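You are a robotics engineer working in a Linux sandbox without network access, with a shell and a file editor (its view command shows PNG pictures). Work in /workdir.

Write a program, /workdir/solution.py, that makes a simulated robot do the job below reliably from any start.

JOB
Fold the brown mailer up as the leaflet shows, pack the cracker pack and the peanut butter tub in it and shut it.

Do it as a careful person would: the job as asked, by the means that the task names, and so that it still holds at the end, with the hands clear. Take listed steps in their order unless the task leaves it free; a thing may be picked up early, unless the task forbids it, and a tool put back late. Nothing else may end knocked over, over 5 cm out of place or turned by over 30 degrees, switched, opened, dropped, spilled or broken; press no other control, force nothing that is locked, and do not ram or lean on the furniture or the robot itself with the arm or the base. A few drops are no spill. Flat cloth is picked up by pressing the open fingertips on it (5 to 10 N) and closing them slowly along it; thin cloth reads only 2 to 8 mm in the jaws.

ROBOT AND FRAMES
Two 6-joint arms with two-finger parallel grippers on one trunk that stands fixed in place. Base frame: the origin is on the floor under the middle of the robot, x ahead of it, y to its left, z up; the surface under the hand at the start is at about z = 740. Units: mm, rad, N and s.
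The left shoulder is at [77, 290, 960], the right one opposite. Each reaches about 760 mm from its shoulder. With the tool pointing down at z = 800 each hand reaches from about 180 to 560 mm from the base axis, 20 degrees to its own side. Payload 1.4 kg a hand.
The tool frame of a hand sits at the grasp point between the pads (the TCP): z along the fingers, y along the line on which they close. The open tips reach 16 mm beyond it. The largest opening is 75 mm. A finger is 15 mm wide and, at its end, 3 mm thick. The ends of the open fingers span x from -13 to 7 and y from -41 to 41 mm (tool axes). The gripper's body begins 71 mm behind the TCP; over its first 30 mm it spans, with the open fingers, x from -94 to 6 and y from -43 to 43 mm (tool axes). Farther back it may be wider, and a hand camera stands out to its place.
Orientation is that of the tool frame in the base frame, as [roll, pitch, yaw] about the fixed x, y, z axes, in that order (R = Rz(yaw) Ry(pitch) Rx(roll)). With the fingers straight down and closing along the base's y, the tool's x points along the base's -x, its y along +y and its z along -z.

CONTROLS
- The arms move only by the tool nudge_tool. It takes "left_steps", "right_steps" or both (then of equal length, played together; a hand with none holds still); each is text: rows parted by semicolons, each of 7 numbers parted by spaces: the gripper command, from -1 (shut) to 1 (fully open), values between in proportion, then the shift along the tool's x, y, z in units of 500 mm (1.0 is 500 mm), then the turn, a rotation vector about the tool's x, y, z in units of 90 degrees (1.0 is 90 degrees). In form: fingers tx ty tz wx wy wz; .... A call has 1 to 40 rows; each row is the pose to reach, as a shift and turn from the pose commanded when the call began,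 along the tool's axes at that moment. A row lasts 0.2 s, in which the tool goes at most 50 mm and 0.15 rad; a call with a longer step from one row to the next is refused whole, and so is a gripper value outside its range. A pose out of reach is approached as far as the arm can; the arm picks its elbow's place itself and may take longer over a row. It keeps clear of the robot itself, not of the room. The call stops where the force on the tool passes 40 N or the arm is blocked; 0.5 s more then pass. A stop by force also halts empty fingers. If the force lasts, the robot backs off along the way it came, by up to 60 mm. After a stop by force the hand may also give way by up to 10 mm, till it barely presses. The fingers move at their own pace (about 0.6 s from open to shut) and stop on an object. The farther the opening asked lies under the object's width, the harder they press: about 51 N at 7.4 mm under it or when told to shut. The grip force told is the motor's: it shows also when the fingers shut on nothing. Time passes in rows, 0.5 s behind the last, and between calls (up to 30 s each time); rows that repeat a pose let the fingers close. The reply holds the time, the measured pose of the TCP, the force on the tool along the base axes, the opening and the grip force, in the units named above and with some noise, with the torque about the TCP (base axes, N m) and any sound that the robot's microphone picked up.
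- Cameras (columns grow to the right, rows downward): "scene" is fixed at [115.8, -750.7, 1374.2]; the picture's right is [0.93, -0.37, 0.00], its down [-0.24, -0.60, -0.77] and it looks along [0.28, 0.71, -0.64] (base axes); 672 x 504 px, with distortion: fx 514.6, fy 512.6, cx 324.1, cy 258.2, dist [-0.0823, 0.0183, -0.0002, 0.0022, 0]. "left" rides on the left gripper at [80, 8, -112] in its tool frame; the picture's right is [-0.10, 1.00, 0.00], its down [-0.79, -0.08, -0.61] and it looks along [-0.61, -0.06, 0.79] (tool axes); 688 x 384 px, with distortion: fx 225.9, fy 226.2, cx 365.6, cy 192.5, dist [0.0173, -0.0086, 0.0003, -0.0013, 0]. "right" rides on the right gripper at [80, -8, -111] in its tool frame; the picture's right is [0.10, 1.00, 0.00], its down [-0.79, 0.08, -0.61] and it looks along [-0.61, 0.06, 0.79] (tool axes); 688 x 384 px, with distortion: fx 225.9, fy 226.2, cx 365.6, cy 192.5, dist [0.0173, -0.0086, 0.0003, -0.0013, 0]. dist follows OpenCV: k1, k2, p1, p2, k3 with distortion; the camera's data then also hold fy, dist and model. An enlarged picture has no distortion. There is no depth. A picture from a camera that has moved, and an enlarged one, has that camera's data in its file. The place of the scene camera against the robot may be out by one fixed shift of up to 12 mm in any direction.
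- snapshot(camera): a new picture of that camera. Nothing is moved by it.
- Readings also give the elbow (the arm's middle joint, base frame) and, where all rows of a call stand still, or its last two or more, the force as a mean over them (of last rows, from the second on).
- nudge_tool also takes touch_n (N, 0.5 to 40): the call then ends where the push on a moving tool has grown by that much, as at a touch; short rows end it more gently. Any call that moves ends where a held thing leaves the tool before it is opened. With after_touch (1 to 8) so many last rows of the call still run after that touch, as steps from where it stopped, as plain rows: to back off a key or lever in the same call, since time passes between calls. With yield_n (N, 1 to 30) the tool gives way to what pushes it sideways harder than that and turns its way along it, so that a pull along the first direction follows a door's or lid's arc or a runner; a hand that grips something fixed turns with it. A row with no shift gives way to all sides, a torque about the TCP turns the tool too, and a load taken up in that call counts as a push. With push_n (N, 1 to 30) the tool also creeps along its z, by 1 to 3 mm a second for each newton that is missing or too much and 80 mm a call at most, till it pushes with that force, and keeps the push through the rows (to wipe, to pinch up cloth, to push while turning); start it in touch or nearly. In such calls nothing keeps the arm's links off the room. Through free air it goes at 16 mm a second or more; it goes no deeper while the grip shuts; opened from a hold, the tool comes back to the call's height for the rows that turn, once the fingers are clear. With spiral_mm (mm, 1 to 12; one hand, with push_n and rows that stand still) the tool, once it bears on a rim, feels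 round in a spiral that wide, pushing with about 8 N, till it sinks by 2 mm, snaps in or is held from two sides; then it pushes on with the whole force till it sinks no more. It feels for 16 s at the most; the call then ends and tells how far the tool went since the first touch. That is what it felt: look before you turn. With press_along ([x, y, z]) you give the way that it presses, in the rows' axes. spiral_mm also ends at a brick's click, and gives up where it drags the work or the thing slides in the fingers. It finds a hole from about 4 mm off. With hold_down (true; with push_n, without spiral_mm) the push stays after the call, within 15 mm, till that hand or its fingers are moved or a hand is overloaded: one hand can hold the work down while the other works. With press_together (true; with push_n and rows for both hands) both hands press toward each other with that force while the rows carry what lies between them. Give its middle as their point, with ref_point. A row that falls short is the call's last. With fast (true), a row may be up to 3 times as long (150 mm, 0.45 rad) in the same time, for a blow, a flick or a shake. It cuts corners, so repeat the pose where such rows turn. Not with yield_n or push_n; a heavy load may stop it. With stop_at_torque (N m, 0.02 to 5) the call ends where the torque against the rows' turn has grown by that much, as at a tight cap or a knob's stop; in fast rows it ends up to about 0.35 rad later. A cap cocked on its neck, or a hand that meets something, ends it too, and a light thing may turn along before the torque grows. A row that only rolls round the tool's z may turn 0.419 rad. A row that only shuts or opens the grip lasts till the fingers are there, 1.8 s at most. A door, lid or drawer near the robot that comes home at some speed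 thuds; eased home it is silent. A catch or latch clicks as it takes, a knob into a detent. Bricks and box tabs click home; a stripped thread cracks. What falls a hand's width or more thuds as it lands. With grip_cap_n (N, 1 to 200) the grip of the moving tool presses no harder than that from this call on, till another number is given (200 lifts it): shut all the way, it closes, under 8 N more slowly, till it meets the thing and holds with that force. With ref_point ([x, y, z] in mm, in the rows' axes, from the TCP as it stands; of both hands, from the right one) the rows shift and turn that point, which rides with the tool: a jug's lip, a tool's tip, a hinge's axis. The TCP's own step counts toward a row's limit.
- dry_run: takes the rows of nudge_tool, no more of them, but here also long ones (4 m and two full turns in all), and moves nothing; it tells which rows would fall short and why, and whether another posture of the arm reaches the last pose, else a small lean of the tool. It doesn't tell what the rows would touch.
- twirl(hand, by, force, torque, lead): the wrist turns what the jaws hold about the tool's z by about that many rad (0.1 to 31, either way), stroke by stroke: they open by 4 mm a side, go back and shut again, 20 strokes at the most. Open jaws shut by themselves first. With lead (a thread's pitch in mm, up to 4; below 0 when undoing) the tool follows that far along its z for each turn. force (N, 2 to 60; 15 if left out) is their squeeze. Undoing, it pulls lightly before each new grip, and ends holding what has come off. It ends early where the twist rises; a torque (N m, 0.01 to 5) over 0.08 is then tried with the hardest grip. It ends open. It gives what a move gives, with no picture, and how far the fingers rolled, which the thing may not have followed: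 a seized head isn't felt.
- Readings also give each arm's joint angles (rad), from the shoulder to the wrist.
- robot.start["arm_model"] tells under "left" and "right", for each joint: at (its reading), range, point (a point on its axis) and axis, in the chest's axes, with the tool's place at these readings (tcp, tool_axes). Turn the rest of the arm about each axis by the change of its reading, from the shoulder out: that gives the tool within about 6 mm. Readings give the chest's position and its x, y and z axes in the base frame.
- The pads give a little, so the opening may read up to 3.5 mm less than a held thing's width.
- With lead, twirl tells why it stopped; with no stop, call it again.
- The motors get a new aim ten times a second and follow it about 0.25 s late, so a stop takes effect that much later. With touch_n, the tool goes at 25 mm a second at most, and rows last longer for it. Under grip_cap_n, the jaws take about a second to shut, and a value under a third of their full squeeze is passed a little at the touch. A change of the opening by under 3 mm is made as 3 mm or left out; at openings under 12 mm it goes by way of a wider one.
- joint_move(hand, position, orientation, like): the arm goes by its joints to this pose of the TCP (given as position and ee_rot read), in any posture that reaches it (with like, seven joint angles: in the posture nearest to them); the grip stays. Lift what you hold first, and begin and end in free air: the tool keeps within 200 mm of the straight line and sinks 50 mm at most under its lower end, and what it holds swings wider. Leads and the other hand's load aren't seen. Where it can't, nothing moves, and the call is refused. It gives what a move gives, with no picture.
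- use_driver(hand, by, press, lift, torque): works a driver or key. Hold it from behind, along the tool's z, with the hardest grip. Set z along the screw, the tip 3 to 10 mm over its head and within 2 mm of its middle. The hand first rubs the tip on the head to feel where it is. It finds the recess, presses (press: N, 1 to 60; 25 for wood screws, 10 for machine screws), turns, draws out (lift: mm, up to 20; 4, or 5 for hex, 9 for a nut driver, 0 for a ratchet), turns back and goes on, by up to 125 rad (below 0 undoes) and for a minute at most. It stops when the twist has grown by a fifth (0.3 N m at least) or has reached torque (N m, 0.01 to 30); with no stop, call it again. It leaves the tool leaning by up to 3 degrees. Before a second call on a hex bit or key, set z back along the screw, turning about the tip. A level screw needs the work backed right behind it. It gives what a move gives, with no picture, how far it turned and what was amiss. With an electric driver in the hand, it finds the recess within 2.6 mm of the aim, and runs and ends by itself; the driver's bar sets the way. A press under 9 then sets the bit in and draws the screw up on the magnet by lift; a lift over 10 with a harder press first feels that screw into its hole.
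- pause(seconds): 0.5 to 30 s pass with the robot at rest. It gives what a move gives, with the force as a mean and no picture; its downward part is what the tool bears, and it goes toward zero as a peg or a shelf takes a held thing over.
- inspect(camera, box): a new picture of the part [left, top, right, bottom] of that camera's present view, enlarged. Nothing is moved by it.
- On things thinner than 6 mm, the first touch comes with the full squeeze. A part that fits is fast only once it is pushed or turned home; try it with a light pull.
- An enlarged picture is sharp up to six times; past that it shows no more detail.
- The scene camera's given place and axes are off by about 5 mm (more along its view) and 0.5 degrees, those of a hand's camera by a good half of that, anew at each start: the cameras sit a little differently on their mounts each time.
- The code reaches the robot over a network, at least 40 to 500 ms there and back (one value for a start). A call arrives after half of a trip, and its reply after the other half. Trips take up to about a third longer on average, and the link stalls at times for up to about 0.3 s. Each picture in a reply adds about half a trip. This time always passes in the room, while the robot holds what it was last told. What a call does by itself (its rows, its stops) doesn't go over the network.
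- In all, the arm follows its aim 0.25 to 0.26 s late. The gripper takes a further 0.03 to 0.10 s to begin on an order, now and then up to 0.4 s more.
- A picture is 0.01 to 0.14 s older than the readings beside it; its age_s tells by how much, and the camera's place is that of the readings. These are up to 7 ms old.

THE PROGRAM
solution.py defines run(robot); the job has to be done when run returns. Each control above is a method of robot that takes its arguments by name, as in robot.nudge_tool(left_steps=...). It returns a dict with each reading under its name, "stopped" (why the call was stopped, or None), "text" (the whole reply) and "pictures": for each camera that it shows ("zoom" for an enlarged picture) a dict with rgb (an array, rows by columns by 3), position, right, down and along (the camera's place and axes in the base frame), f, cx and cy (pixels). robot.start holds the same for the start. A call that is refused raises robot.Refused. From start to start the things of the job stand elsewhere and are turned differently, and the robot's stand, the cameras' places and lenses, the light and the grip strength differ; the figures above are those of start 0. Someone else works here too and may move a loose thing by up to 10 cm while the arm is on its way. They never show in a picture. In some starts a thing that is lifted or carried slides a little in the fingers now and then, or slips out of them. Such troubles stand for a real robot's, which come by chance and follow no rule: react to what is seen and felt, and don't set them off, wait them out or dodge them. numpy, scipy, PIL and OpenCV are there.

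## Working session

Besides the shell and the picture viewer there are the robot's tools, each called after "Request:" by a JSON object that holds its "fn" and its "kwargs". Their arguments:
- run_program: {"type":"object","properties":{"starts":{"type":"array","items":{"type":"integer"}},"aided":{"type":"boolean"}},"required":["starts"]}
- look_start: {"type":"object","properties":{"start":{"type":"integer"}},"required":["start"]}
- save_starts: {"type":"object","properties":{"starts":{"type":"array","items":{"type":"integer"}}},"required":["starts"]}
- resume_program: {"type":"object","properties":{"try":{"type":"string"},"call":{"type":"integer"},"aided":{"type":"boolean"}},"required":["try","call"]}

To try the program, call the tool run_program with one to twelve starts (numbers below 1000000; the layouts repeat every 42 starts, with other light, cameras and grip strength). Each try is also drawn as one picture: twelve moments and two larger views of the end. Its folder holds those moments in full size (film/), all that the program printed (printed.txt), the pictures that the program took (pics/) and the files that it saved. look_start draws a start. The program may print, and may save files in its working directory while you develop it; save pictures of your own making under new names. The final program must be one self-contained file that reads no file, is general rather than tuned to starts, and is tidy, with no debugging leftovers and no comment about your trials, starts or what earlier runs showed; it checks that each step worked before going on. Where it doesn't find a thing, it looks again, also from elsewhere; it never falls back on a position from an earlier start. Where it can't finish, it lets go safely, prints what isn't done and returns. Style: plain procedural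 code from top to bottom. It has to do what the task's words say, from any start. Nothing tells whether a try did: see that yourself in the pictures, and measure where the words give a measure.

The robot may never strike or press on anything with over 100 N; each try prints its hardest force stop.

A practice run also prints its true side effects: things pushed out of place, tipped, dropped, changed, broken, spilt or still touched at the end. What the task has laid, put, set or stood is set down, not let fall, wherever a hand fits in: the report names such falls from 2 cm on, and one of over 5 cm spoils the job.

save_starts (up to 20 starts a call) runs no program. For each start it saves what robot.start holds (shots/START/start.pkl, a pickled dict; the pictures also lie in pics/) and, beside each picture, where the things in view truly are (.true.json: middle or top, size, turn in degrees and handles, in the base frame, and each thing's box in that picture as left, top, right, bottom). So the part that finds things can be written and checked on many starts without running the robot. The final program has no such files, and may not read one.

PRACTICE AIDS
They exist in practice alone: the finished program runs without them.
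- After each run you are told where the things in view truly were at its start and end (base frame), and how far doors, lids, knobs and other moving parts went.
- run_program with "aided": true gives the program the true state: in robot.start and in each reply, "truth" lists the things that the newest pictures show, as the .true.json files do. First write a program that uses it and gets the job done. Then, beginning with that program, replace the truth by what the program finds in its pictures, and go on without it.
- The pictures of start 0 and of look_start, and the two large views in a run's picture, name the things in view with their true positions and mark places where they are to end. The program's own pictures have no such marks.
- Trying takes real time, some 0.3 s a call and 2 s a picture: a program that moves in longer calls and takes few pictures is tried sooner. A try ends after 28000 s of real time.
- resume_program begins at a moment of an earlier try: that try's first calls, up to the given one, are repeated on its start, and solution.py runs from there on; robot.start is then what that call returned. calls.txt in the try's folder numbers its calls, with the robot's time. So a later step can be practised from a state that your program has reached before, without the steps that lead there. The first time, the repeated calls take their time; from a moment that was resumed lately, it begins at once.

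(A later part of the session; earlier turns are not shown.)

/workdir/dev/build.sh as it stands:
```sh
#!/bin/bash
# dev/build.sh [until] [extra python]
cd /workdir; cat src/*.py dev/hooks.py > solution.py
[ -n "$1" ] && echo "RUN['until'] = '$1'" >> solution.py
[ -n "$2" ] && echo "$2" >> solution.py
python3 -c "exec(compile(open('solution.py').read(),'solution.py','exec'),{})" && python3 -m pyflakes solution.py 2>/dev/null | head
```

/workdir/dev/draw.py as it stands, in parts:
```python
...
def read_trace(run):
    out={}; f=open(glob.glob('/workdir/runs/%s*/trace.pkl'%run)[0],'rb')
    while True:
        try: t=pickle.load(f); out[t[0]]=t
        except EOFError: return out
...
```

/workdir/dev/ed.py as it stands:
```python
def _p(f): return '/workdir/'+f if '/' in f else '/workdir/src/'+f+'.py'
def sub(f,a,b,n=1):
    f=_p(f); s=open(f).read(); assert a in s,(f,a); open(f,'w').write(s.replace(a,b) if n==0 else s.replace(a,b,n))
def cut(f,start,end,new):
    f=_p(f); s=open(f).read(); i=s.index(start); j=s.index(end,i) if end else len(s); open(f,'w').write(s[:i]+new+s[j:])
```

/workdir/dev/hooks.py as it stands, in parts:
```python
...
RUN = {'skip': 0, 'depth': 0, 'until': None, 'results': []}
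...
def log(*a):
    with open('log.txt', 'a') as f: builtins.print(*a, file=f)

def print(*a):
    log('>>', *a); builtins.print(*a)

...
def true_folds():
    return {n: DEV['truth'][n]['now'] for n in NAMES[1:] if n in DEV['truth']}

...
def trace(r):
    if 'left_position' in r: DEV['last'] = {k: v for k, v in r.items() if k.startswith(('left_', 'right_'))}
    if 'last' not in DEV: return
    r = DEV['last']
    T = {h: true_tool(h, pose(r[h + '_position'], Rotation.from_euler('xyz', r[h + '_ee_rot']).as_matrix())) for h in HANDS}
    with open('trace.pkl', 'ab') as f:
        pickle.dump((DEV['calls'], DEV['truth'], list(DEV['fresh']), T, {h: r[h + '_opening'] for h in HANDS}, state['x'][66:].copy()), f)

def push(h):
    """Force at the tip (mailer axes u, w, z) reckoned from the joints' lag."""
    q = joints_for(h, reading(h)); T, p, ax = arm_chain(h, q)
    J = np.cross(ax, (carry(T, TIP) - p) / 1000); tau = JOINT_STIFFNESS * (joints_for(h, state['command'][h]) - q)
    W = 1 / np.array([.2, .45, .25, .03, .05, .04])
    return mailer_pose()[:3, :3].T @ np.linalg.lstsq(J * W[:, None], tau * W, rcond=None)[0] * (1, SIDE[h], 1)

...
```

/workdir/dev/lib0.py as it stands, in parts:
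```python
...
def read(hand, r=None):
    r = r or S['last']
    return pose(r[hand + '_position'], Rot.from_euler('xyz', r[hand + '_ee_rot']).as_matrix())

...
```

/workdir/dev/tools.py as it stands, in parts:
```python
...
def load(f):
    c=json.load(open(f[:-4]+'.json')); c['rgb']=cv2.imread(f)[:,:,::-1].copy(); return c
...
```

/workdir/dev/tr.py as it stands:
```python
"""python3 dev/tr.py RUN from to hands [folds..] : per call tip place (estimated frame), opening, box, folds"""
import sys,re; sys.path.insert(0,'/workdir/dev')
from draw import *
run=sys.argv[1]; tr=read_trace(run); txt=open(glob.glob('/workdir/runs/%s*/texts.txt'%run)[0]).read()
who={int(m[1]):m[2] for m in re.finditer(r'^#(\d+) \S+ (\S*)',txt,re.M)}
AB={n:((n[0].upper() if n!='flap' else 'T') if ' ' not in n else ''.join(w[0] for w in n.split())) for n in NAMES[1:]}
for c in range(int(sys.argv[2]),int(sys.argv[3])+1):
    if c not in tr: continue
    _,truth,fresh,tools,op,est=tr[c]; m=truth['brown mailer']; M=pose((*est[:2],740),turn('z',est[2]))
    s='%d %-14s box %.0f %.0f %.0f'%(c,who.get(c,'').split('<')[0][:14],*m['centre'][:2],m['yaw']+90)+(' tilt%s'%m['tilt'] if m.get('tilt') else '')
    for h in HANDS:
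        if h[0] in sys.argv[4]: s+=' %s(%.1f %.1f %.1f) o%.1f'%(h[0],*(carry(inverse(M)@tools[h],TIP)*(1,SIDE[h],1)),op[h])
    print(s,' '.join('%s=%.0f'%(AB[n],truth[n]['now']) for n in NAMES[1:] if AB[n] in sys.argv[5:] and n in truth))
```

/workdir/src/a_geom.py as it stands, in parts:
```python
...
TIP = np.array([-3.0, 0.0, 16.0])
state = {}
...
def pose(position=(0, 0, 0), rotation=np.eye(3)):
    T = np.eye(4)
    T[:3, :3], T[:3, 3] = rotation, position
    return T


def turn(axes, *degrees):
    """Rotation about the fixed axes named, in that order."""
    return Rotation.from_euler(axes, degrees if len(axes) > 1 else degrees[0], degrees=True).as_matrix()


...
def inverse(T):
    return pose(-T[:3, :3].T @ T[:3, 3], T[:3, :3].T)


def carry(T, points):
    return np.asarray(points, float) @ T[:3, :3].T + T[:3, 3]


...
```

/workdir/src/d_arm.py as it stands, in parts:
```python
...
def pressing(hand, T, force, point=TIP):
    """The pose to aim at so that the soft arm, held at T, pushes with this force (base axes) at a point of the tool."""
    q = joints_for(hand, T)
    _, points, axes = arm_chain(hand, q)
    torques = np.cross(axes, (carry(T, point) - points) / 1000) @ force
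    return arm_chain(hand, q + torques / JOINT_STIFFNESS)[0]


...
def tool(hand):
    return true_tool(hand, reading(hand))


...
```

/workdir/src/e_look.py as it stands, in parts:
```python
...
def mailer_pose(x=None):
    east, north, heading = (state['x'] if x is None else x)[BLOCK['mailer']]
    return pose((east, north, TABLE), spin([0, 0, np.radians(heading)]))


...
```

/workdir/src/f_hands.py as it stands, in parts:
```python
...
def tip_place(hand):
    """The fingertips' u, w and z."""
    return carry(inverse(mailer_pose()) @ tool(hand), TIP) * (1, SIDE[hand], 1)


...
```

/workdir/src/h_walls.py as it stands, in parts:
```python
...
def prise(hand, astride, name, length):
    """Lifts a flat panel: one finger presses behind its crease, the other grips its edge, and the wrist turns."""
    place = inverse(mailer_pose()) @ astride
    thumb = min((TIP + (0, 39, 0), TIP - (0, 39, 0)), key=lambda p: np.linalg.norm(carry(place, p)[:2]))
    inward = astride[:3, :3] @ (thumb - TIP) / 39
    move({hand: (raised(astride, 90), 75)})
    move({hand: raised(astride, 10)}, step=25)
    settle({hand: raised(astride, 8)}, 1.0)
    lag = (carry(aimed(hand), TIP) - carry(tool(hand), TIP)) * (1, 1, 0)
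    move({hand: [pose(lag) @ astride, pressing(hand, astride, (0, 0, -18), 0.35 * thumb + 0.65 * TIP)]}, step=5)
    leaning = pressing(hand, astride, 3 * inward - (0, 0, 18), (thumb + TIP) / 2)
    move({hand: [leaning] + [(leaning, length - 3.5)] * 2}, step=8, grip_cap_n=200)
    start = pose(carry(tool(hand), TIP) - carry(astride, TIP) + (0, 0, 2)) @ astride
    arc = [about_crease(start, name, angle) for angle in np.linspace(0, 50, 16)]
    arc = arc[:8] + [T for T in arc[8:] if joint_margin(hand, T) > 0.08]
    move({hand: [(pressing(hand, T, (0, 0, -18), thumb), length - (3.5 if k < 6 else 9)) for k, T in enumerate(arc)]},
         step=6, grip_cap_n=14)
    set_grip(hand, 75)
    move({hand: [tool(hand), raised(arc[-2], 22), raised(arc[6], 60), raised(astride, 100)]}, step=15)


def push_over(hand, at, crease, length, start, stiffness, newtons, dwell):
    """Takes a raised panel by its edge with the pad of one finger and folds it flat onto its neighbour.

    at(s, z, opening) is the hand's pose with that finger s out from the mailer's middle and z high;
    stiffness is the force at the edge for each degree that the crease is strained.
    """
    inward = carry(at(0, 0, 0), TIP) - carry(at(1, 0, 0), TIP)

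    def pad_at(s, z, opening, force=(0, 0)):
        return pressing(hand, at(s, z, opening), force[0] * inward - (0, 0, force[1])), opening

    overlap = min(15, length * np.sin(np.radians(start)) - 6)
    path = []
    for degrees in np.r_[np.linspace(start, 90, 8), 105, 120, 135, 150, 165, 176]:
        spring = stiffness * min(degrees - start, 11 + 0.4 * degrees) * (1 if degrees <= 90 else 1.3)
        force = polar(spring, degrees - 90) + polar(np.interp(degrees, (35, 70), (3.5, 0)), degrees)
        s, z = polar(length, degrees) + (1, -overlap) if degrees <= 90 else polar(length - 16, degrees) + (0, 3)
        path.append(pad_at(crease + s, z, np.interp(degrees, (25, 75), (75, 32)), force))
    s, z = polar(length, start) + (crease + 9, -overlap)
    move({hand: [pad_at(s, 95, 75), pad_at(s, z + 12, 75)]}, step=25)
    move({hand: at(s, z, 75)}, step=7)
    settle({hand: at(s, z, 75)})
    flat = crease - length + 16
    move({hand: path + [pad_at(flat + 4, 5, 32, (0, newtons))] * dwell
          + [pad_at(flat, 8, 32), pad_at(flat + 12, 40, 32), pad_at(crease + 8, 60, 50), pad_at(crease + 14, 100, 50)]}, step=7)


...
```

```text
truly, parts that move: brown mailer front wall turns from 90 (shut) to 0 (open) degrees: 0 at the start, 0 to 154.8 on the way, 89.2 at the end; brown mailer left front ear turns from 90 (shut) to 0 (open) degrees: -0 at the start, -53.2 to 162 on the way, 89.6 at the end; brown mailer right front ear turns from 90 (shut) to 0 (open) degrees: -0 at the start, -53.2 to 162.6 on the way, 89.6 at the end; brown mailer left outer wall turns from 90 (shut) to 0 (open) degrees: 0 at the start, 0 to 90.4 on the way, 89.6 at the end; brown mailer left wall top turns from 90 (shut) to 0 (open) degrees: 0 at the start, 0 to 98.7 on the way, 87.6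 at the end; brown mailer right outer wall turns from 90 (shut) to 0 (open) degrees: 0 at the start, 0 to 90.4 on the way, 89.6 at the end; brown mailer left inner wall turns from 90 (shut) to 0 (open) degrees: 0 at the start, -0.1 to 107.7 on the way, 91.8 at the end; brown mailer back wall turns from 90 (shut) to 0 (open) degrees: -0 at the start, -0.1 to 91.1 on the way, 91.1 at the end
The mailer is folded, packed and shut.

start 18: the program ran to its end; ended at 895 s after 405 calls; force stops 0; side effects: none; picture: runs/082_start18/film.png
truly, at the start (base frame, mm): brown mailer middle [443.0, 67.0, 741.0], turned -51.0 degrees; cracker pack middle [488.0, -254.0, 749.0], turned 137.0 degrees; brown mailer inside top [446.0, 69.0, 743.0], turned -51.0 degrees; peanut butter tub middle [482.0, 360.0, 752.0], turned -60.0 degrees; brown mailer front wall middle [364.0, 3.0, 741.0], turned to 0.0 degrees (shut 90.0, open 0.0); brown mailer left front ear middle [280.0, 109.0, 741.0], turned to -0.0 degrees (shut 90.0, open 0.0); brown mailer left wall top middle [329.0, 207.0, 741.0], turned to 0.0 degrees (shut 90.0, open 0.0); brown mailer right front ear middle [450.0, -101.0, 741.0], turned to -0.0 degrees (shut 90.0, open 0.0); brown mailer left outer wall middle [353.0, 178.0, 741.0], turned to 0.0 degrees (shut 90.0, open 0.0); brown mailer left inner wall middle [306.0, 237.0, 741.0], turned to 0.0 degrees (shut 90.0, open 0.0); brown mailer left back ear middle [435.0, 234.0, 741.0], turned to 0.0 degrees (shut 90.0, open 0.0); brown mailer right outer wall middle [532.0, -45.0, 741.0], turned to 0.0 degrees (shut 90.0, open 0.0); brown mailer right wall top middle [556.0, -74.0, 741.0], turned to 0.0 degrees (shut 90.0, open 0.0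); brown mailer back wall middle [521.0, 130.0, 741.0], turned to -0.0 degrees (shut 90.0, open 0.0); brown mailer right inner wall middle [580.0, -103.0, 741.0], turned to 0.0 degrees (shut 90.0, open 0.0); brown mailer left lid wing middle [522.0, 289.0, 741.0], turned to 0.0 degrees (shut 90.0, open 0.0)
truly, at the end (base frame, mm): brown mailer left wall top middle [396.0, 101.0, 811.0], turned to 83.0 degrees (shut 90.0, open 0.0); brown mailer right wall top middle [431.0, -106.0, 811.0], turned to 87.2 degrees (shut 90.0, open 0.0); brown mailer left outer wall middle [396.0, 105.0, 776.0], turned to 89.6 degrees (shut 90.0, open 0.0); brown mailer left inner wall middle [397.0, 98.0, 777.0], turned to 96.4 degrees (shut 90.0, open 0.0); brown mailer left lid wing middle [398.0, 93.0, 782.0], turned to 91.2 degrees (shut 90.0, open 0.0); brown mailer right outer wall middle [431.0, -109.0, 776.0], turned to 89.6 degrees (shut 90.0, open 0.0); brown mailer right inner wall middle [430.0, -102.0, 777.0], turned to 92.2 degrees (shut 90.0, open 0.0); brown mailer front wall middle [347.0, -13.0, 776.0], turned to 89.2 degrees (shut 90.0, open 0.0); brown mailer tuck flap middle [350.0, -13.0, 775.0], turned to 88.7 degrees (shut 90.0, open 0.0); brown mailer lid middle [414.0, -2.0, 808.0], turned to 90.9 degrees (shut 90.0, open 0.0); brown mailer back wall middle [478.0, 9.0, 776.0], turned to 91.1 degrees (shut 90.0, open 0.0); orange t-shirt middle [415.0, -678.0, 768.0], its own corners (two of the hem, then the upper outer ends) [[417.0, -634.0, 742.0], [405.0, -704.0, 741.0], [481.0, -655.0, 751.0], [445.0, -604.0, 741.0]], the middle of its top edge [449.0, -622.0, 754.0], 19% lying open
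truly, parts that move: brown mailer front wall turns from 90 (shut) to 0 (open) degrees: 0 at the start, 0 to 150.4 on the way, 89.2 at the end; brown mailer left front ear turns from 90 (shut) to 0 (open) degrees: -0 at the start, -41.8 to 166.6 on the way, 89.6 at the end; brown mailer left wall top turns from 90 (shut) to 0 (open) degrees: 0 at the start, 0 to 98.4 on the way, 83 at the end; brown mailer right front ear turns from 90 (shut) to 0 (open) degrees: -0 at the start, -41.8 to 167.6 on the way, 89.6 at the end; brown mailer left outer wall turns from 90 (shut) to 0 (open) degrees: 0 at the start, 0 to 90.4 on the way, 89.6 at the end; brown mailer left inner wall turns from 90 (shut) to 0 (open) degrees: 0 at the start, -0.1 to 110.1 on the way, 96.4 at the end; brown mailer left back ear turns from 90 (shut) to 0 (open) degrees: 0 at the start, 0 to 170.9 on the way, 89.6 at the end; brown mailer right outer wall turns from 90 (shut) to 0 (open) degrees: 0 at the start, -0.1 to 90.4 on the way, 89.6 at the end
The mailer is folded, packed and shut.
```

```bash
cd /workdir; for d in runs/082_*; do s=${d##*start}; echo "S$s: $(grep -E '^  (prise|push_over)' $d/log.txt | sed -E 's/^  (prise|push_over) (left|right) ?(left back ear|right back ear|front)? c([0-9]+) box \[[^]]*\] */\1@\4:/; s/ (l|r)fe=-[0-9]+//g; s/push_over/po/; s/prise/pr/' | tr '\n' ' ')"; done; for s in 19 4; do for c in $(grep -E '^  prise right front' runs/082_start$s/log.txt | sed -E 's/.* c([0-9]+) .*/\1/' | head -3); do python3 dev/tr.py 082_start$s $((c-5)) $((c-2)) r F; done; echo; done
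```

```text
S1: pr@67:lbe=22 po@78:lbe=93 pr@90:rbe=19 po@101:rbe=92 pr@148:F=16 pr@159:F=26 po@171:F=93 
S10: pr@71:lbe=17 po@82:lbe=93 pr@95:rbe=20 po@106:rbe=93 pr@151:F=15 pr@163:F=12 B=41 pr@175:F=23 po@187:F=93 
S11: pr@51:lbe=18 po@62:lbe=94 pr@75:rbe=19 po@86:rbe=95 pr@99: pr@110:F=14 pr@125:F=24 po@139:F=93 
S12: pr@60:lbe=20 po@71:lbe=93 pr@84:rbe=18 po@96:rbe=93 pr@108:F=17 pr@120:F=30 po@132:F=93 
S18: pr@58:lbe=20 po@69:lbe=96 pr@82:rbe=20 po@93:rbe=96 pr@105:F=12 pr@116:F=21 po@128:F=93 
S19: pr@51:lbe=20 po@64:lbe=93 pr@78:rbe=20 po@89:rbe=93 pr@136: pr@148: pr@161: pr@173: pr@185:B=41 
S2: pr@64:lbe=20 po@75:lbe=93 pr@87:rbe=20 po@98:rbe=93 pr@143:F=15 pr@154:F=25 po@166:F=93 
S3: pr@52:lbe=20 po@64:lbe=93 pr@78:rbe=20 po@89:rbe=94 pr@135: pr@147:F=15 pr@159:F=25 po@171:F=93 
S4: pr@49:lbe=21 po@60:lbe=92 pr@72:rbe=19 po@83:rbe=93 pr@97: pr@109: pr@121: pr@134: pr@147: 
S5: pr@51:lbe=20 po@62:lbe=93 pr@75:rbe=20 po@86:rbe=94 pr@133:F=16 pr@144:F=26 po@156:F=93 
S7: pr@51:lbe=21 po@62:lbe=93 pr@74:rbe=18 po@85:rbe=92 pr@132:F=15 pr@143:F=26 po@155:F=93 
S8: pr@75:lbe=20 po@88:lbe=95 pr@100:rbe=20 po@111:rbe=96 pr@123:F=12 pr@136:F=21 po@148:F=93 
131 settle         box 384 4 -1 r(-99.5 49.3 10.2) o74.7 F=0
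132 prise          box 384 4 -1 r(-103.1 51.2 1.4) o74.4 F=0
133 prise          box 382 4 -1 r(-101.2 52.5 1.7) o65.1 F=0
134 prise          box 382 4 -1 r(-89.5 50.4 19.0) o59.2 F=0
143 settle         box 382 4 -1 r(-98.9 50.4 9.6) o75.0 F=0
144 prise          box 382 4 -1 r(-103.0 51.4 1.7) o74.7 F=0
145 prise          box 382 3 -1 r(-100.7 52.3 1.7) o65.7 F=0
146 prise          box 381 3 -1 r(-88.4 50.7 18.5) o57.4 F=0
156 settle         box 381 3 -1 r(-99.3 49.9 9.1) o75.0 F=0
157 prise          box 381 3 -1 r(-102.7 50.5 1.9) o74.7 F=0
158 prise          box 380 3 -2 r(-100.9 51.5 1.9) o65.1 F=0
159 prise          box 380 3 -2 r(-88.2 49.7 18.8) o57.4 F=0

92 settle         box 384 19 -1 r(-99.5 50.4 10.2) o74.9 F=0
93 prise          box 384 19 -1 r(-102.6 50.5 0.9) o74.9 F=0
94 prise          box 383 19 -1 r(-100.6 51.2 1.3) o66.0 F=0
95 prise          box 383 19 -1 r(-85.5 50.0 18.2) o57.4 F=0
104 settle         box 383 19 -1 r(-99.1 49.5 10.4) o74.9 F=0
105 prise          box 383 19 -1 r(-102.6 51.3 1.1) o74.9 F=0
106 prise          box 382 18 -1 r(-100.6 52.0 0.9) o66.0 F=0
107 prise          box 382 18 -1 r(-86.2 50.7 19.3) o59.4 F=0
116 settle         box 381 18 -1 r(-99.0 49.7 10.0) o74.6 F=0
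117 prise          box 381 18 -1 r(-104.1 52.1 0.9) o74.6 F=0
118 prise          box 380 18 -1 r(-100.9 53.2 1.2) o65.7 F=0
119 prise          box 380 18 -1 r(-85.9 51.8 19.0) o59.4 F=0
```

```bash
cd /workdir; cat > /tmp/p.py <<'E'
import sys,re; sys.path.insert(0,'/workdir/dev')
from draw import *
for d in sorted(glob.glob('/workdir/runs/%s_*'%sys.argv[1])):
    run=d.split('/')[-1]; tr=read_trace(run+'/'.strip('/')) if False else None
    tr={}
    with open(d+'/trace.pkl','rb') as f:
        while True:
            try: r=pickle.load(f); tr[r[0]]=r
            except EOFError: break
    for m in list(re.finditer(r'^  prise right front c(\d+)',open(d+'/log.txt').read(),re.M))[:3]:
        c=int(m[1]); s=run[4:].ljust(8)
        b0=None
        for k in (c-5,c-4,c-3,c-2):
            _,truth,fresh,tools,op,est=tr[k]; M=pose((*est[:2],740),turn('z',est[2])); T=inverse(M)@tools['right']; o=op['right']
            a,b=sorted([carry(T,TIP+(0,o/2,0)),carry(T,TIP-(0,o/2,0))],key=lambda p:p[0])
            s+=' | %.1f,%.1f %.1f,%.1f'%(a[0],a[2],b[0],b[2])
            if k==c-5: s+=' F%.0f'%truth['front']['now']
        print(s,'F=%.0f'%truth['front']['now'])
E
python3 /tmp/p.py 082
```

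```text
start1   | -137.4,7.6 -62.3,10.5 F0 | -139.5,-0.2 -64.7,1.6 | -134.2,-0.1 -67.7,1.8 | -113.3,39.9 -62.9,-2.1 F=42
start1   | -137.7,8.3 -62.6,11.5 F16 | -139.5,-0.5 -64.7,1.5 | -133.1,-0.1 -67.1,2.1 | -111.6,38.5 -63.5,-1.6 F=59
start10  | -137.2,9.5 -62.2,12.2 F0 | -140.1,-0.0 -65.2,1.7 | -134.1,0.1 -68.1,2.2 | -114.5,42.7 -64.1,1.0 F=41
start10  | -137.4,8.5 -62.5,11.1 F15 | -139.9,0.2 -64.9,2.0 | -133.1,0.2 -67.1,2.2 | -114.2,39.3 -70.4,1.3 F=6
start10  | -137.5,8.7 -62.6,11.4 F12 | -140.2,-0.0 -65.2,1.7 | -133.1,0.1 -67.3,2.2 | -112.9,42.3 -64.5,1.7 F=55
start11  | -136.7,8.7 -61.7,11.6 F0 | -140.0,1.0 -65.2,2.7 | -134.4,1.1 -68.0,3.0 | -110.5,40.1 -64.7,1.8 F=0
start11  | -136.7,9.1 -61.7,11.9 F0 | -140.0,0.9 -65.2,2.6 | -133.5,0.9 -67.6,3.0 | -111.6,42.9 -61.2,1.7 F=41
start11  | -133.1,1.1 -67.6,3.1 F15 | -131.9,2.9 -67.7,5.6 | -135.7,2.3 -71.4,2.4 | -111.0,41.5 -62.3,1.5 F=56
start12  | -136.7,8.3 -61.8,11.1 F0 | -139.5,1.4 -65.0,3.1 | -133.5,1.4 -67.6,3.4 | -110.1,45.3 -62.6,0.8 F=45
start12  | -136.9,7.8 -62.1,10.6 F17 | -139.4,1.3 -64.5,2.9 | -132.9,1.2 -67.5,3.3 | -108.9,43.5 -64.7,1.8 F=64
start18  | -137.4,8.9 -62.3,11.8 F0 | -139.5,0.9 -64.7,2.8 | -133.0,0.9 -67.2,3.1 | -115.1,40.7 -62.6,2.0 F=38
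start18  | -137.1,9.0 -62.1,11.6 F12 | -139.3,1.2 -64.4,3.2 | -132.0,1.1 -66.1,3.3 | -113.9,40.2 -62.4,2.0 F=51
start19  | -136.9,8.8 -62.2,11.5 F0 | -140.3,0.7 -65.9,2.1 | -133.7,0.9 -68.6,2.5 | -112.1,38.0 -66.8,-0.1 F=0
start19  | -136.4,8.2 -61.5,11.1 F0 | -140.4,1.0 -65.7,2.4 | -133.6,0.9 -67.9,2.6 | -110.6,36.8 -66.3,0.2 F=0
start19  | -136.8,7.8 -61.9,10.5 F0 | -140.1,1.2 -65.4,2.6 | -133.5,0.9 -68.4,2.8 | -110.3,37.2 -66.2,0.4 F=0
start2   | -137.0,9.0 -62.2,12.1 F0 | -140.8,-0.4 -65.9,1.5 | -134.9,-0.3 -68.3,1.7 | -114.6,40.4 -64.2,-0.9 F=42
start2   | -137.3,8.7 -62.5,11.5 F15 | -140.3,-0.3 -65.4,1.7 | -133.6,-0.5 -67.0,1.6 | -113.3,39.4 -65.2,-0.6 F=58
start3   | -136.7,8.6 -61.7,11.4 F0 | -140.8,0.9 -66.0,2.5 | -134.1,1.0 -68.9,2.8 | -109.5,38.6 -65.5,1.8 F=0
start3   | -137.7,9.0 -62.7,11.9 F0 | -139.9,0.9 -65.1,2.7 | -133.5,0.8 -67.0,2.8 | -113.1,43.7 -62.7,1.9 F=42
start3   | -137.4,8.8 -62.5,11.6 F15 | -139.8,1.0 -65.1,2.6 | -133.5,0.9 -67.0,2.9 | -112.6,42.9 -64.9,2.7 F=58
start4   | -136.9,8.8 -62.0,11.6 F0 | -140.1,0.1 -65.2,1.7 | -133.6,0.3 -67.6,2.3 | -106.6,37.6 -64.4,-1.3 F=0
start4   | -136.5,9.1 -61.7,11.7 F0 | -140.1,0.3 -65.2,2.0 | -133.5,-0.1 -67.6,1.9 | -107.9,39.5 -64.4,-0.9 F=0
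start4   | -136.3,8.7 -61.8,11.4 F0 | -141.4,0.1 -66.8,1.7 | -133.7,0.2 -68.1,2.3 | -107.6,39.2 -64.1,-1.3 F=0
start5   | -137.2,8.8 -62.2,11.5 F0 | -140.8,1.2 -65.9,2.9 | -134.0,1.3 -67.1,3.2 | -111.8,41.2 -61.5,-0.3 F=42
start5   | -136.9,9.1 -62.0,11.6 F16 | -140.1,1.6 -65.2,3.2 | -133.0,1.4 -66.6,3.5 | -110.6,39.8 -63.1,0.1 F=59
start7   | -137.1,8.3 -62.1,10.9 F0 | -141.3,-0.9 -66.3,0.6 | -134.5,-0.7 -68.2,1.1 | -115.2,41.1 -65.1,-0.8 F=42
start7   | -137.2,8.9 -62.3,11.6 F15 | -140.7,-0.7 -65.8,0.9 | -133.6,-1.0 -67.8,0.9 | -113.7,39.5 -66.3,-0.3 F=59
start8   | -137.4,9.1 -62.5,12.2 F0 | -140.6,-1.5 -65.8,0.4 | -133.9,-1.3 -68.0,0.8 | -117.6,38.2 -65.2,-0.7 F=38
start8   | -137.3,8.1 -62.3,10.8 F12 | -140.5,-1.5 -65.6,0.2 | -133.8,-1.3 -67.6,0.8 | -116.8,37.8 -65.9,-0.2 F=52
```

```bash
cd /workdir; grep '^==' runs/082_start4/log.txt | tail -3; grep '^==' runs/082_start19/log.txt | tail -2; cat > dev/x1.py <<'E'

_mv = move
def move(*a, **k):
    r = _mv(*a, **k); f = sys._getframe(1)
    if f.f_code.co_name == 'prise' and tip_place('right')[2] < 6:
        p = state['robot'].inspect(camera='right', box=[285, 125, 455, 215])['pictures']['zoom']['rgb']
        RUN.setdefault('z', []).append(p); cv2.imwrite('z.png', np.vstack([cv2.resize(q, (1020, 540))[130:430] for q in RUN['z']])[:, :, ::-1])
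        if len(RUN['z']) == 2: raise SystemExit
    return r
E
dev/build.sh "" "$(cat dev/x1.py)"
```

```text
== fold_back_ear left t=122 c64 box [384  17   0]  lbe=92
== fold_back_ear right t=176 c87 box [384  19  -1]  lbe=92 rbe=93
== make_room_in_front  t=176 c87 box [384  19  -1]  lbe=92 rbe=93
== fold_back_ear right t=168 c93 box [292  17   0]  lbe=93 rbe=93
== make_room_in_front  t=238 c127 box [384   4  -1]  B=42 lbe=90 rbe=90
```

Request:
{"fn": "resume_program", "kwargs": {"try": "082_start4", "call": 87, "aided": true}}

```text
start 4: the program ran to its end; ended at 186 s after 7 calls; force stops 0; side effects: taster front is still touched; picture: runs/083_start4/film.png
truly, at the start (base frame, mm): brown mailer middle [376.0, 96.0, 741.0], turned -98.0 degrees; cracker pack middle [528.0, -313.0, 749.0], turned 111.0 degrees; brown mailer inside top [380.0, 96.0, 743.0], turned -98.0 degrees; peanut butter tub middle [520.0, 369.0, 752.0], turned -90.0 degrees; brown mailer left outer wall middle [395.0, 238.0, 741.0], turned to 0.0 degrees (shut 90.0, open 0.0); brown mailer left front ear middle [295.0, 244.0, 741.0], turned to -0.0 degrees (shut 90.0, open 0.0); brown mailer front wall middle [276.0, 110.0, 741.0], turned to 0.0 degrees (shut 90.0, open 0.0); brown mailer left wall top middle [401.0, 275.0, 741.0], turned to 0.0 degrees (shut 90.0, open 0.0); brown mailer left back ear middle [493.0, 216.0, 741.0], turned to 0.0 degrees (shut 90.0, open 0.0); brown mailer left inner wall middle [406.0, 312.0, 741.0], turned to 0.0 degrees (shut 90.0, open 0.0); brown mailer back wall middle [476.0, 82.0, 741.0], turned to -0.0 degrees (shut 90.0, open 0.0); brown mailer right front ear middle [258.0, -24.0, 741.0], turned to -0.0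 degrees (shut 90.0, open 0.0); brown mailer right outer wall middle [356.0, -46.0, 741.0], turned to 0.0 degrees (shut 90.0, open 0.0); brown mailer left lid wing middle [592.0, 190.0, 741.0], turned to 0.0 degrees (shut 90.0, open 0.0); brown mailer lid middle [574.0, 69.0, 741.0], turned to 0.0 degrees (shut 90.0, open 0.0); brown mailer right back ear middle [456.0, -51.0, 741.0], turned to 0.0 degrees (shut 90.0, open 0.0)
truly, at the end (base frame, mm): brown mailer middle [383.0, 19.0, 742.0], turned -91.0 degrees; cracker pack middle [433.0, -384.0, 749.0], turned -90.0 degrees; brown mailer inside top [387.0, 19.0, 743.0], turned -91.0 degrees; peanut butter tub middle [520.0, 369.0, 752.0], turned -90.0 degrees; brown mailer front wall middle [282.0, 20.0, 742.0], turned to 0.1 degrees (shut 90.0, open 0.0); brown mailer right front ear middle [281.0, -115.0, 742.0], turned to 0.0 degrees (shut 90.0, open 0.0); brown mailer right outer wall middle [381.0, -124.0, 742.0], turned to 0.1 degrees (shut 90.0, open 0.0); brown mailer left outer wall middle [385.0, 162.0, 742.0], turned to 0.1 degrees (shut 90.0, open 0.0); brown mailer left wall top middle [385.0, 200.0, 742.0], turned to 0.1 degrees (shut 90.0, open 0.0); brown mailer left front ear middle [285.0, 155.0, 742.0], turned to 0.0 degrees (shut 90.0, open 0.0); brown mailer left inner wall middle [386.0, 237.0, 742.0], turned to -0.1 degrees (shut 90.0, open 0.0); brown mailer right wall top middle [381.0, -162.0, 742.0], turned to 0.3 degrees (shut 90.0, open 0.0); brown mailer left back ear middle [484.0, 121.0, 772.0], turned to 92.1 degrees (shut 90.0, open 0.0); brown mailer right inner wall middle [380.0, -199.0, 742.0], turned to -0.1 degrees (shut 90.0, open 0.0); brown mailer right back ear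 middle [481.0, -86.0, 772.0], turned to 93.3 degrees (shut 90.0, open 0.0); brown mailer back wall middle [484.0, 17.0, 742.0], turned to -0.1 degrees (shut 90.0, open 0.0)
truly, parts that move: brown mailer left outer wall turns from 90 (shut) to 0 (open) degrees: 0 at the start, 0 to 0.5 on the way, 0.1 at the end; brown mailer left front ear turns from 90 (shut) to 0 (open) degrees: -0 at the start, -0 to -0 on the way, 0 at the end; brown mailer front wall turns from 90 (shut) to 0 (open) degrees: 0 at the start, 0 to 0.1 on the way, 0.1 at the end; brown mailer left wall top turns from 90 (shut) to 0 (open) degrees: 0 at the start, 0 to 0.2 on the way, 0.1 at the end; brown mailer left back ear turns from 90 (shut) to 0 (open) degrees: 0 at the start, 0 to 160.1 on the way, 92.1 at the end; brown mailer left inner wall turns from 90 (shut) to 0 (open) degrees: 0 at the start, -0.1 to 0 on the way, -0.1 at the end; brown mailer back wall turns from 90 (shut) to 0 (open) degrees: -0 at the start, -0.1 to 0.1 on the way, -0.1 at the end; brown mailer right front ear turns from 90 (shut) to 0 (open) degrees: -0 at the start, -0 to -0 on the way, 0 at the end
```

View /workdir/runs/083_start4/z.png

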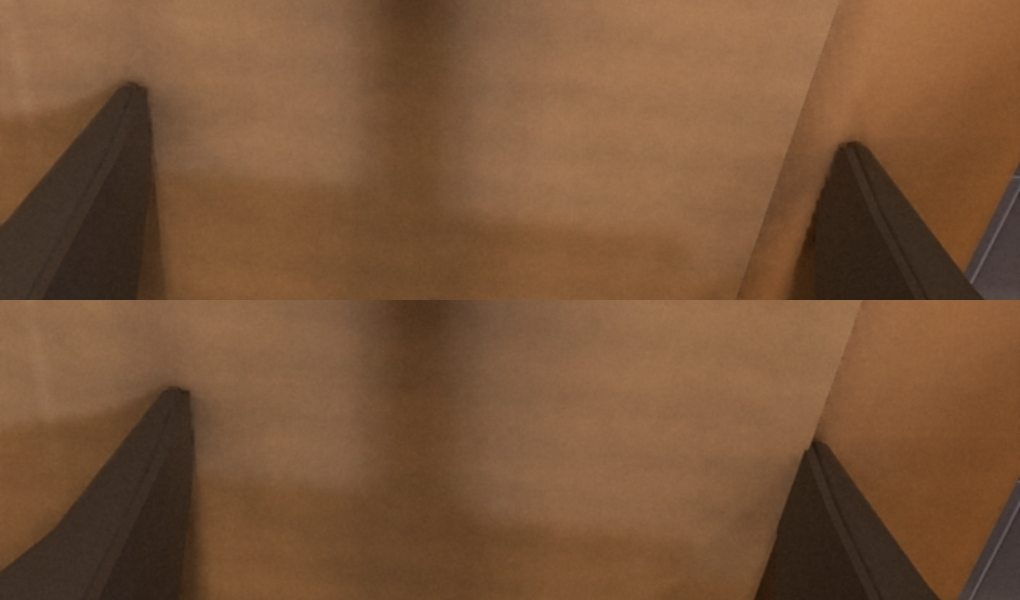

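```bash
cd /workdir; cat > dev/x1.py <<'E'

_mv = move
def shot():
    p = state['robot'].inspect(camera='right', box=[285, 125, 455, 215])['pictures']['zoom']['rgb']
    RUN.setdefault('z', []).append(p); cv2.imwrite('z.png', np.vstack([cv2.resize(q, (1020, 540))[170:370] for q in RUN['z']])[:, :, ::-1])
    T = inverse(mailer_pose()) @ tool('right'); o = state['reply']['right_opening']
    log('shot F=%.1f' % true_folds()['front'], 'o %.1f %.1fN' % (o, state['reply']['right_grip_force']), carry(T, TIP + (0, o / 2, 0)), carry(T, TIP - (0, o / 2, 0)), push('right'))
def move(*a, **k):
    f = sys._getframe(1)
    if f.f_code.co_name == 'prise' and k.get('grip_cap_n') == 14:
        shot()
        for row in a[0]['right'][:5]: _mv({'right': [row]}, **k); shot()
        raise SystemExit
    return _mv(*a, **k)
E
dev/build.sh "" "$(cat dev/x1.py)"
```

```text
(no output)
```

Request:
{"fn": "resume_program", "kwargs": {"try": "082_start4", "call": 87, "aided": true}}

```text
start 4: the program ran to its end; ended at 193 s after 17 calls; force stops 0; side effects: taster front is still touched; picture: runs/084_start4/film.png
truly, at the start (base frame, mm): brown mailer middle [376.0, 96.0, 741.0], turned -98.0 degrees; cracker pack middle [528.0, -313.0, 749.0], turned 111.0 degrees; brown mailer inside top [380.0, 96.0, 743.0], turned -98.0 degrees; peanut butter tub middle [520.0, 369.0, 752.0], turned -90.0 degrees; brown mailer left outer wall middle [395.0, 238.0, 741.0], turned to 0.0 degrees (shut 90.0, open 0.0); brown mailer left front ear middle [295.0, 244.0, 741.0], turned to -0.0 degrees (shut 90.0, open 0.0); brown mailer front wall middle [276.0, 110.0, 741.0], turned to 0.0 degrees (shut 90.0, open 0.0); brown mailer left wall top middle [401.0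, 275.0, 741.0], turned to 0.0 degrees (shut 90.0, open 0.0); brown mailer left back ear middle [493.0, 216.0, 741.0], turned to 0.0 degrees (shut 90.0, open 0.0); brown mailer left inner wall middle [406.0, 312.0, 741.0], turned to 0.0 degrees (shut 90.0, open 0.0); brown mailer back wall middle [476.0, 82.0, 741.0], turned to -0.0 degrees (shut 90.0, open 0.0); brown mailer right front ear middle [258.0, -24.0, 741.0], turned to -0.0 degrees (shut 90.0, open 0.0); brown mailer right outer wall middle [356.0, -46.0, 741.0], turned to 0.0 degrees (shut 90.0, open 0.0); brown mailer left lid wing middle [592.0, 190.0, 741.0], turned to 0.0 degrees (shut 90.0, open 0.0); brown mailer lid middle [574.0, 69.0, 741.0], turned to 0.0 degrees (shut 90.0, open 0.0); brown mailer right back ear middle [456.0, -51.0, 741.0], turned to 0.0 degrees (shut 90.0, open 0.0)
truly, at the end (base frame, mm): brown mailer middle [384.0, 19.0, 742.0], turned -91.0 degrees; cracker pack middle [433.0, -384.0, 749.0], turned -90.0 degrees; brown mailer inside top [388.0, 19.0, 743.0], turned -91.0 degrees; peanut butter tub middle [520.0, 369.0, 752.0], turned -90.0 degrees; brown mailer front wall middle [283.0, 20.0, 741.0], turned to 0.0 degrees (shut 90.0, open 0.0); brown mailer right front ear middle [283.0, -115.0, 742.0], turned to 0.0 degrees (shut 90.0, open 0.0); brown mailer right outer wall middle [382.0, -124.0, 742.0], turned to 0.2 degrees (shut 90.0, open 0.0); brown mailer left outer wall middle [386.0, 162.0, 742.0], turned to 0.0 degrees (shut 90.0, open 0.0); brown mailer left wall top middle [386.0, 200.0, 742.0], turned to 0.1 degrees (shut 90.0, open 0.0); brown mailer right wall top middle [382.0, -162.0, 742.0], turned to 0.2 degrees (shut 90.0, open 0.0); brown mailer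 left front ear middle [286.0, 155.0, 742.0], turned to 0.0 degrees (shut 90.0, open 0.0); brown mailer left inner wall middle [386.0, 237.0, 742.0], turned to -0.1 degrees (shut 90.0, open 0.0); brown mailer left back ear middle [485.0, 122.0, 772.0], turned to 92.1 degrees (shut 90.0, open 0.0); brown mailer right inner wall middle [381.0, -199.0, 742.0], turned to -0.1 degrees (shut 90.0, open 0.0); brown mailer right back ear middle [482.0, -85.0, 772.0], turned to 93.3 degrees (shut 90.0, open 0.0); brown mailer back wall middle [485.0, 18.0, 742.0], turned to -0.0 degrees (shut 90.0, open 0.0)
truly, parts that move: brown mailer left outer wall turns from 90 (shut) to 0 (open) degrees: 0 at the start, 0 to 0 on the way, 0 at the end; brown mailer left front ear turns from 90 (shut) to 0 (open) degrees: -0 at the start, -0 to -0 on the way, 0 at the end; brown mailer front wall turns from 90 (shut) to 0 (open) degrees: 0 at the start, 0 to 8.5 on the way, 0 at the end; brown mailer left wall top turns from 90 (shut) to 0 (open) degrees: 0 at the start, 0 to 0.1 on the way, 0.1 at the end; brown mailer left back ear turns from 90 (shut) to 0 (open) degrees: 0 at the start, 0 to 92.1 on the way, 92.1 at the end; brown mailer left inner wall turns from 90 (shut) to 0 (open) degrees: 0 at the start, -0.1 to 0 on the way, -0.1 at the end; brown mailer back wall turns from 90 (shut) to 0 (open) degrees: -0 at the start, -0.1 to -0 on the way, -0 at the end; brown mailer right front ear turns from 90 (shut) to 0 (open) degrees: -0 at the start, -0 to -0 on the way, 0 at the end
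```

```bash
cd /workdir; grep -E '^shot' runs/084_start4/log.txt
```

```text
shot F=0.2 o 66.0 6.6N [-133.1  -50.1    0.2] [-67.2 -50.4   2.3] [  1.2  -0.9 -17.3]
shot F=0.2 o 65.7 4.5N [-136.5  -49.4    0.5] [-70.8 -49.4   2. ] [ -3.1  -0.5 -16.1]
shot F=2.4 o 65.7 3.7N [-135.6  -50.7    2.8] [-70.  -50.8   1.5] [ -3.3  -0.5 -14.3]
shot F=5.6 o 65.7 4.5N [-134.8  -50.8    6.7] [-69.3 -50.8   1.6] [ -3.1  -0.5 -14. ]
shot F=8.5 o 65.7 4.5N [-134.2  -50.2   10.2] [-69.  -50.3   1.8] [ -2.9  -0.4 -12.4]
shot F=0.0 o 64.7 0.1N [-131.7  -49.6   14.1] [-68.1 -49.6   1.9] [ -2.6  -0.5 -13.1]
```

View /workdir/runs/084_start4/z.png

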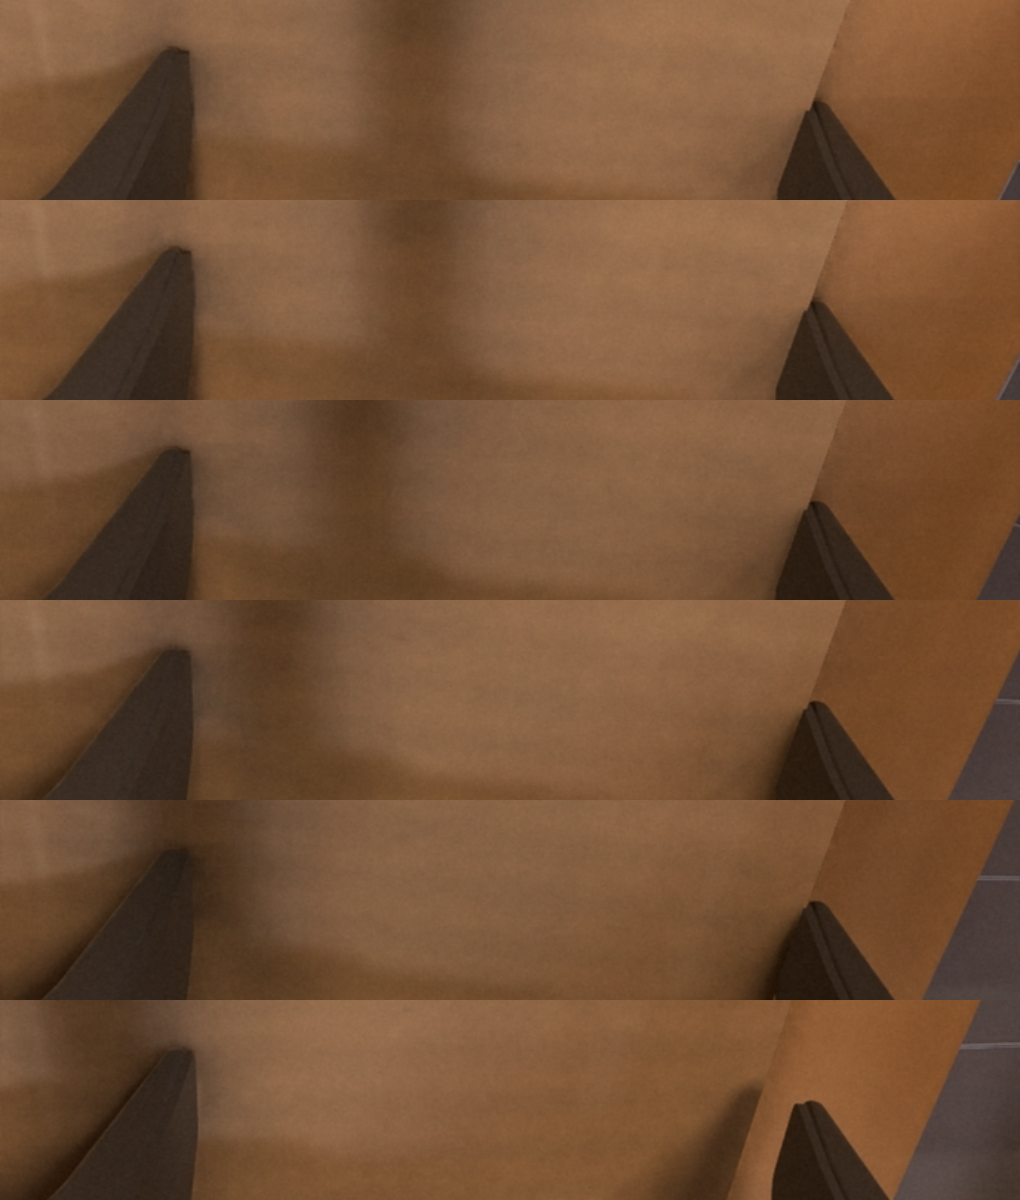

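```bash
cd /workdir; cat > /tmp/e.py <<'E'
exec(open('/workdir/dev/ed.py').read())
sub('h_walls',"""    move({hand: [(pressing(hand, T, (0, 0, -18), thumb), length - (3.5 if k < 6 else 9)) for k, T in enumerate(arc)]},
         step=6, grip_cap_n=14)""","""    move({hand: [(pressing(hand, T, 3 * inward - (0, 0, 19), thumb), length - 8.5) for T in arc]}, step=6, grip_cap_n=12)""")
E
python3 /tmp/e.py; cat > dev/rolls.py <<'E'
import sys,re; sys.path.insert(0,'/workdir/dev')
from draw import *
for d in sorted(glob.glob('/workdir/runs/%s*'%sys.argv[1])):
    tr=read_trace(d.split('/')[-1]) if False else {}
    with open(d+'/trace.pkl','rb') as f:
        while True:
            try: r=pickle.load(f); tr[r[0]]=r
            except EOFError: break
    who={int(m[1]):m[2] for m in re.finditer(r'^#(\d+) \S+ (\S*)',open(d+'/texts.txt').read(),re.M)}
    cs=[c for c in who if who[c].startswith('raise_side') and not who.get(c-1,'').startswith('raise_side')]
    for c in cs:
        h='right' if c==cs[0] else 'left'; f=lambda k,*n:'/'.join('%.0f'%tr[k][1][x if x in('front','back') else h+' '+x]['now'] for x in n)
        box=lambda k:np.array([*tr[k][1]['brown mailer']['centre'][:2],tr[k][1]['brown mailer']['yaw']])
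        b=[k for k in who if k>c and who[k].startswith('break_top')][1]; r=[k for k in who if k>c and who[k].startswith('roll_inner')][1]
        e=[k for k in who if k>c and 'leave_side' in who[k]][0]
        print(d.split('start')[1].ljust(2),h[0],'c%d'%c,'FB',f(c-1,'front','back'),'ears',f(c-1,'front ear','back ear'),'| brk FB',f(b,'front','back'),f(b,'front ear','back ear'),'top',f(b,'outer','top','inner'),np.round(box(b)-box(c-1)).astype(int),'| roll FB',f(r,'front','back'),f(r,'outer','top','inner'),np.round(box(r)-box(c-1)).astype(int),'| n',e-r,f(e-1,'top','inner'))
E
python3 dev/rolls.py 082; grep -E 'STOP' runs/082_*/log.txt | grep -v 'held thing' | cut -c10-120
```

```text
1  r c225 FB 91/90 ears 90/89 | brk FB 91/90 90/90 top 90/70/21 [-2  2 -1] | roll FB 91/91 90/75/96 [-1  2 -1] | n 36 80/100
1  l c286 FB 91/91 ears 90/89 | brk FB 91/91 90/90 top 88/99/22 [ 0 -1  0] | roll FB 91/90 90/69/110 [ 2 -1  0] | n 10 80/100
10 r c241 FB 91/89 ears 91/90 | brk FB 91/90 91/91 top 90/71/15 [-4  3 -3] | roll FB 91/90 90/72/101 [16 -1  6] | n 56 68/107
11 r c193 FB 91/87 ears 90/92 | brk FB 91/88 90/92 top 90/99/15 [-5  5 -3] | roll FB 91/88 90/75/95 [14  0  7] | n 16 80/100
11 l c235 FB 91/88 ears 92/86 | brk FB 91/88 91/90 top 90/98/19 [0 0 1] | roll FB 91/88 90/69/110 [ 3 -1  0] | n 9 80/100
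12 r c188 FB 88/87 ears 89/90 | brk FB 88/87 90/90 top 90/100/14 [-6  5 -3] | roll FB 88/88 90/75/95 [22  1 10] | n 14 83/97
12 l c225 FB 88/89 ears 89/87 | brk FB 88/89 90/90 top 89/99/14 [ 0 -1  0] | roll FB 89/89 90/74/97 [ 1 -1  0] | n 14 80/100
18 r c196 FB 91/87 ears 91/90 | brk FB 91/88 91/91 top 90/99/13 [-8  6 -4] | roll FB 91/88 90/78/90 [20  1  9] | n 34 80/100
18 l c253 FB 91/88 ears 89/85 | brk FB 91/88 90/90 top 89/98/14 [ 1 -1  1] | roll FB 90/88 90/77/93 [ 1 -2  0] | n 14 80/100
2  r c221 FB 91/89 ears 88/89 | brk FB 91/89 90/90 top 90/71/28 [-6  5 -3] | roll FB 91/90 90/74/98 [19  0  7] | n 58 78/101
3  r c227 FB 91/90 ears 90/90 | brk FB 91/90 90/90 top 90/99/15 [-5  3 -3] | roll FB 91/90 90/80/99 [ 4  2 -1] | n 7 82/99
3  l c259 FB 91/90 ears 91/90 | brk FB 91/90 91/90 top 89/98/20 [-1 -1  0] | roll FB 91/90 89/79/90 [ 0 -1  0] | n 8 80/100
5  r c212 FB 91/90 ears 91/90 | brk FB 91/90 90/91 top 90/99/20 [-5  4 -3] | roll FB 91/91 90/69/109 [15  1  4] | n 16 80/100
5  l c253 FB 91/90 ears 91/85 | brk FB 91/90 91/90 top 90/99/14 [ 0 -1  0] | roll FB 91/90 90/80/99 [ 2 -2  0] | n 7 82/98
7  r c219 FB 91/90 ears 93/90 | brk FB 91/90 93/92 top 90/99/14 [-4  3 -2] | roll FB 91/91 89/76/95 [22  0  7] | n 15 85/95
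7  l c259 FB 88/90 ears 92/86 | brk FB 88/89 92/91 top 90/99/16 [ 0 -1  0] | roll FB 88/89 89/73/100 [ 2 -1 -1] | n 11 80/100
8  r c214 FB 91/87 ears 89/89 | brk FB 91/87 90/91 top 90/99/11 [-7  4 -4] | roll FB 91/88 90/84/82 [17 -2  8] | n 14 84/97
8  l c251 FB 90/89 ears 91/86 | brk FB 90/89 91/90 top 88/98/11 [ 0 -1  0] | roll FB 90/88 89/76/93 [ 2 -1  0] | n 8 80/100
start11/log.txt:  STOP 195 raise_side<roll_side in row 8 (right hand): the force on the tool passed its limit a
start11/log.txt:  STOP 237 raise_side<roll_side in row 8 (left hand): the force on the tool passed its limit at
start4/log.txt:  STOP 130 prise<prise_up in row 4 (right hand): the force on the tool passed its limit at 40 N 
start8/log.txt:  STOP 302 pick_up<pack_good in row 3 (right hand): the force on the tool passed its limit at 40
start8/log.txt:  STOP 307 lift_off<pick_up in row 9 (right hand): the force on the tool passed its limit at 40 
start8/log.txt:  STOP 318 set_grip<pick_up in row 1 (right hand): the force on the tool passed its limit at 40 
start8/log.txt:  STOP 335 set_grip<pick_up in row 1 (right hand): the force on the tool passed its limit at 40 
start8/log.txt:  STOP 339 lift_off<pick_up in row 9 (right hand): the force on the tool passed its limit at 40 
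start8/log.txt:  STOP 349 set_grip<pick_up in row 1 (right hand): the force on the tool passed its limit at 40 
start8/log.txt:  STOP 353 lift_off<pick_up in row 9 (right hand): the force on the tool passed its limit at 40 
```

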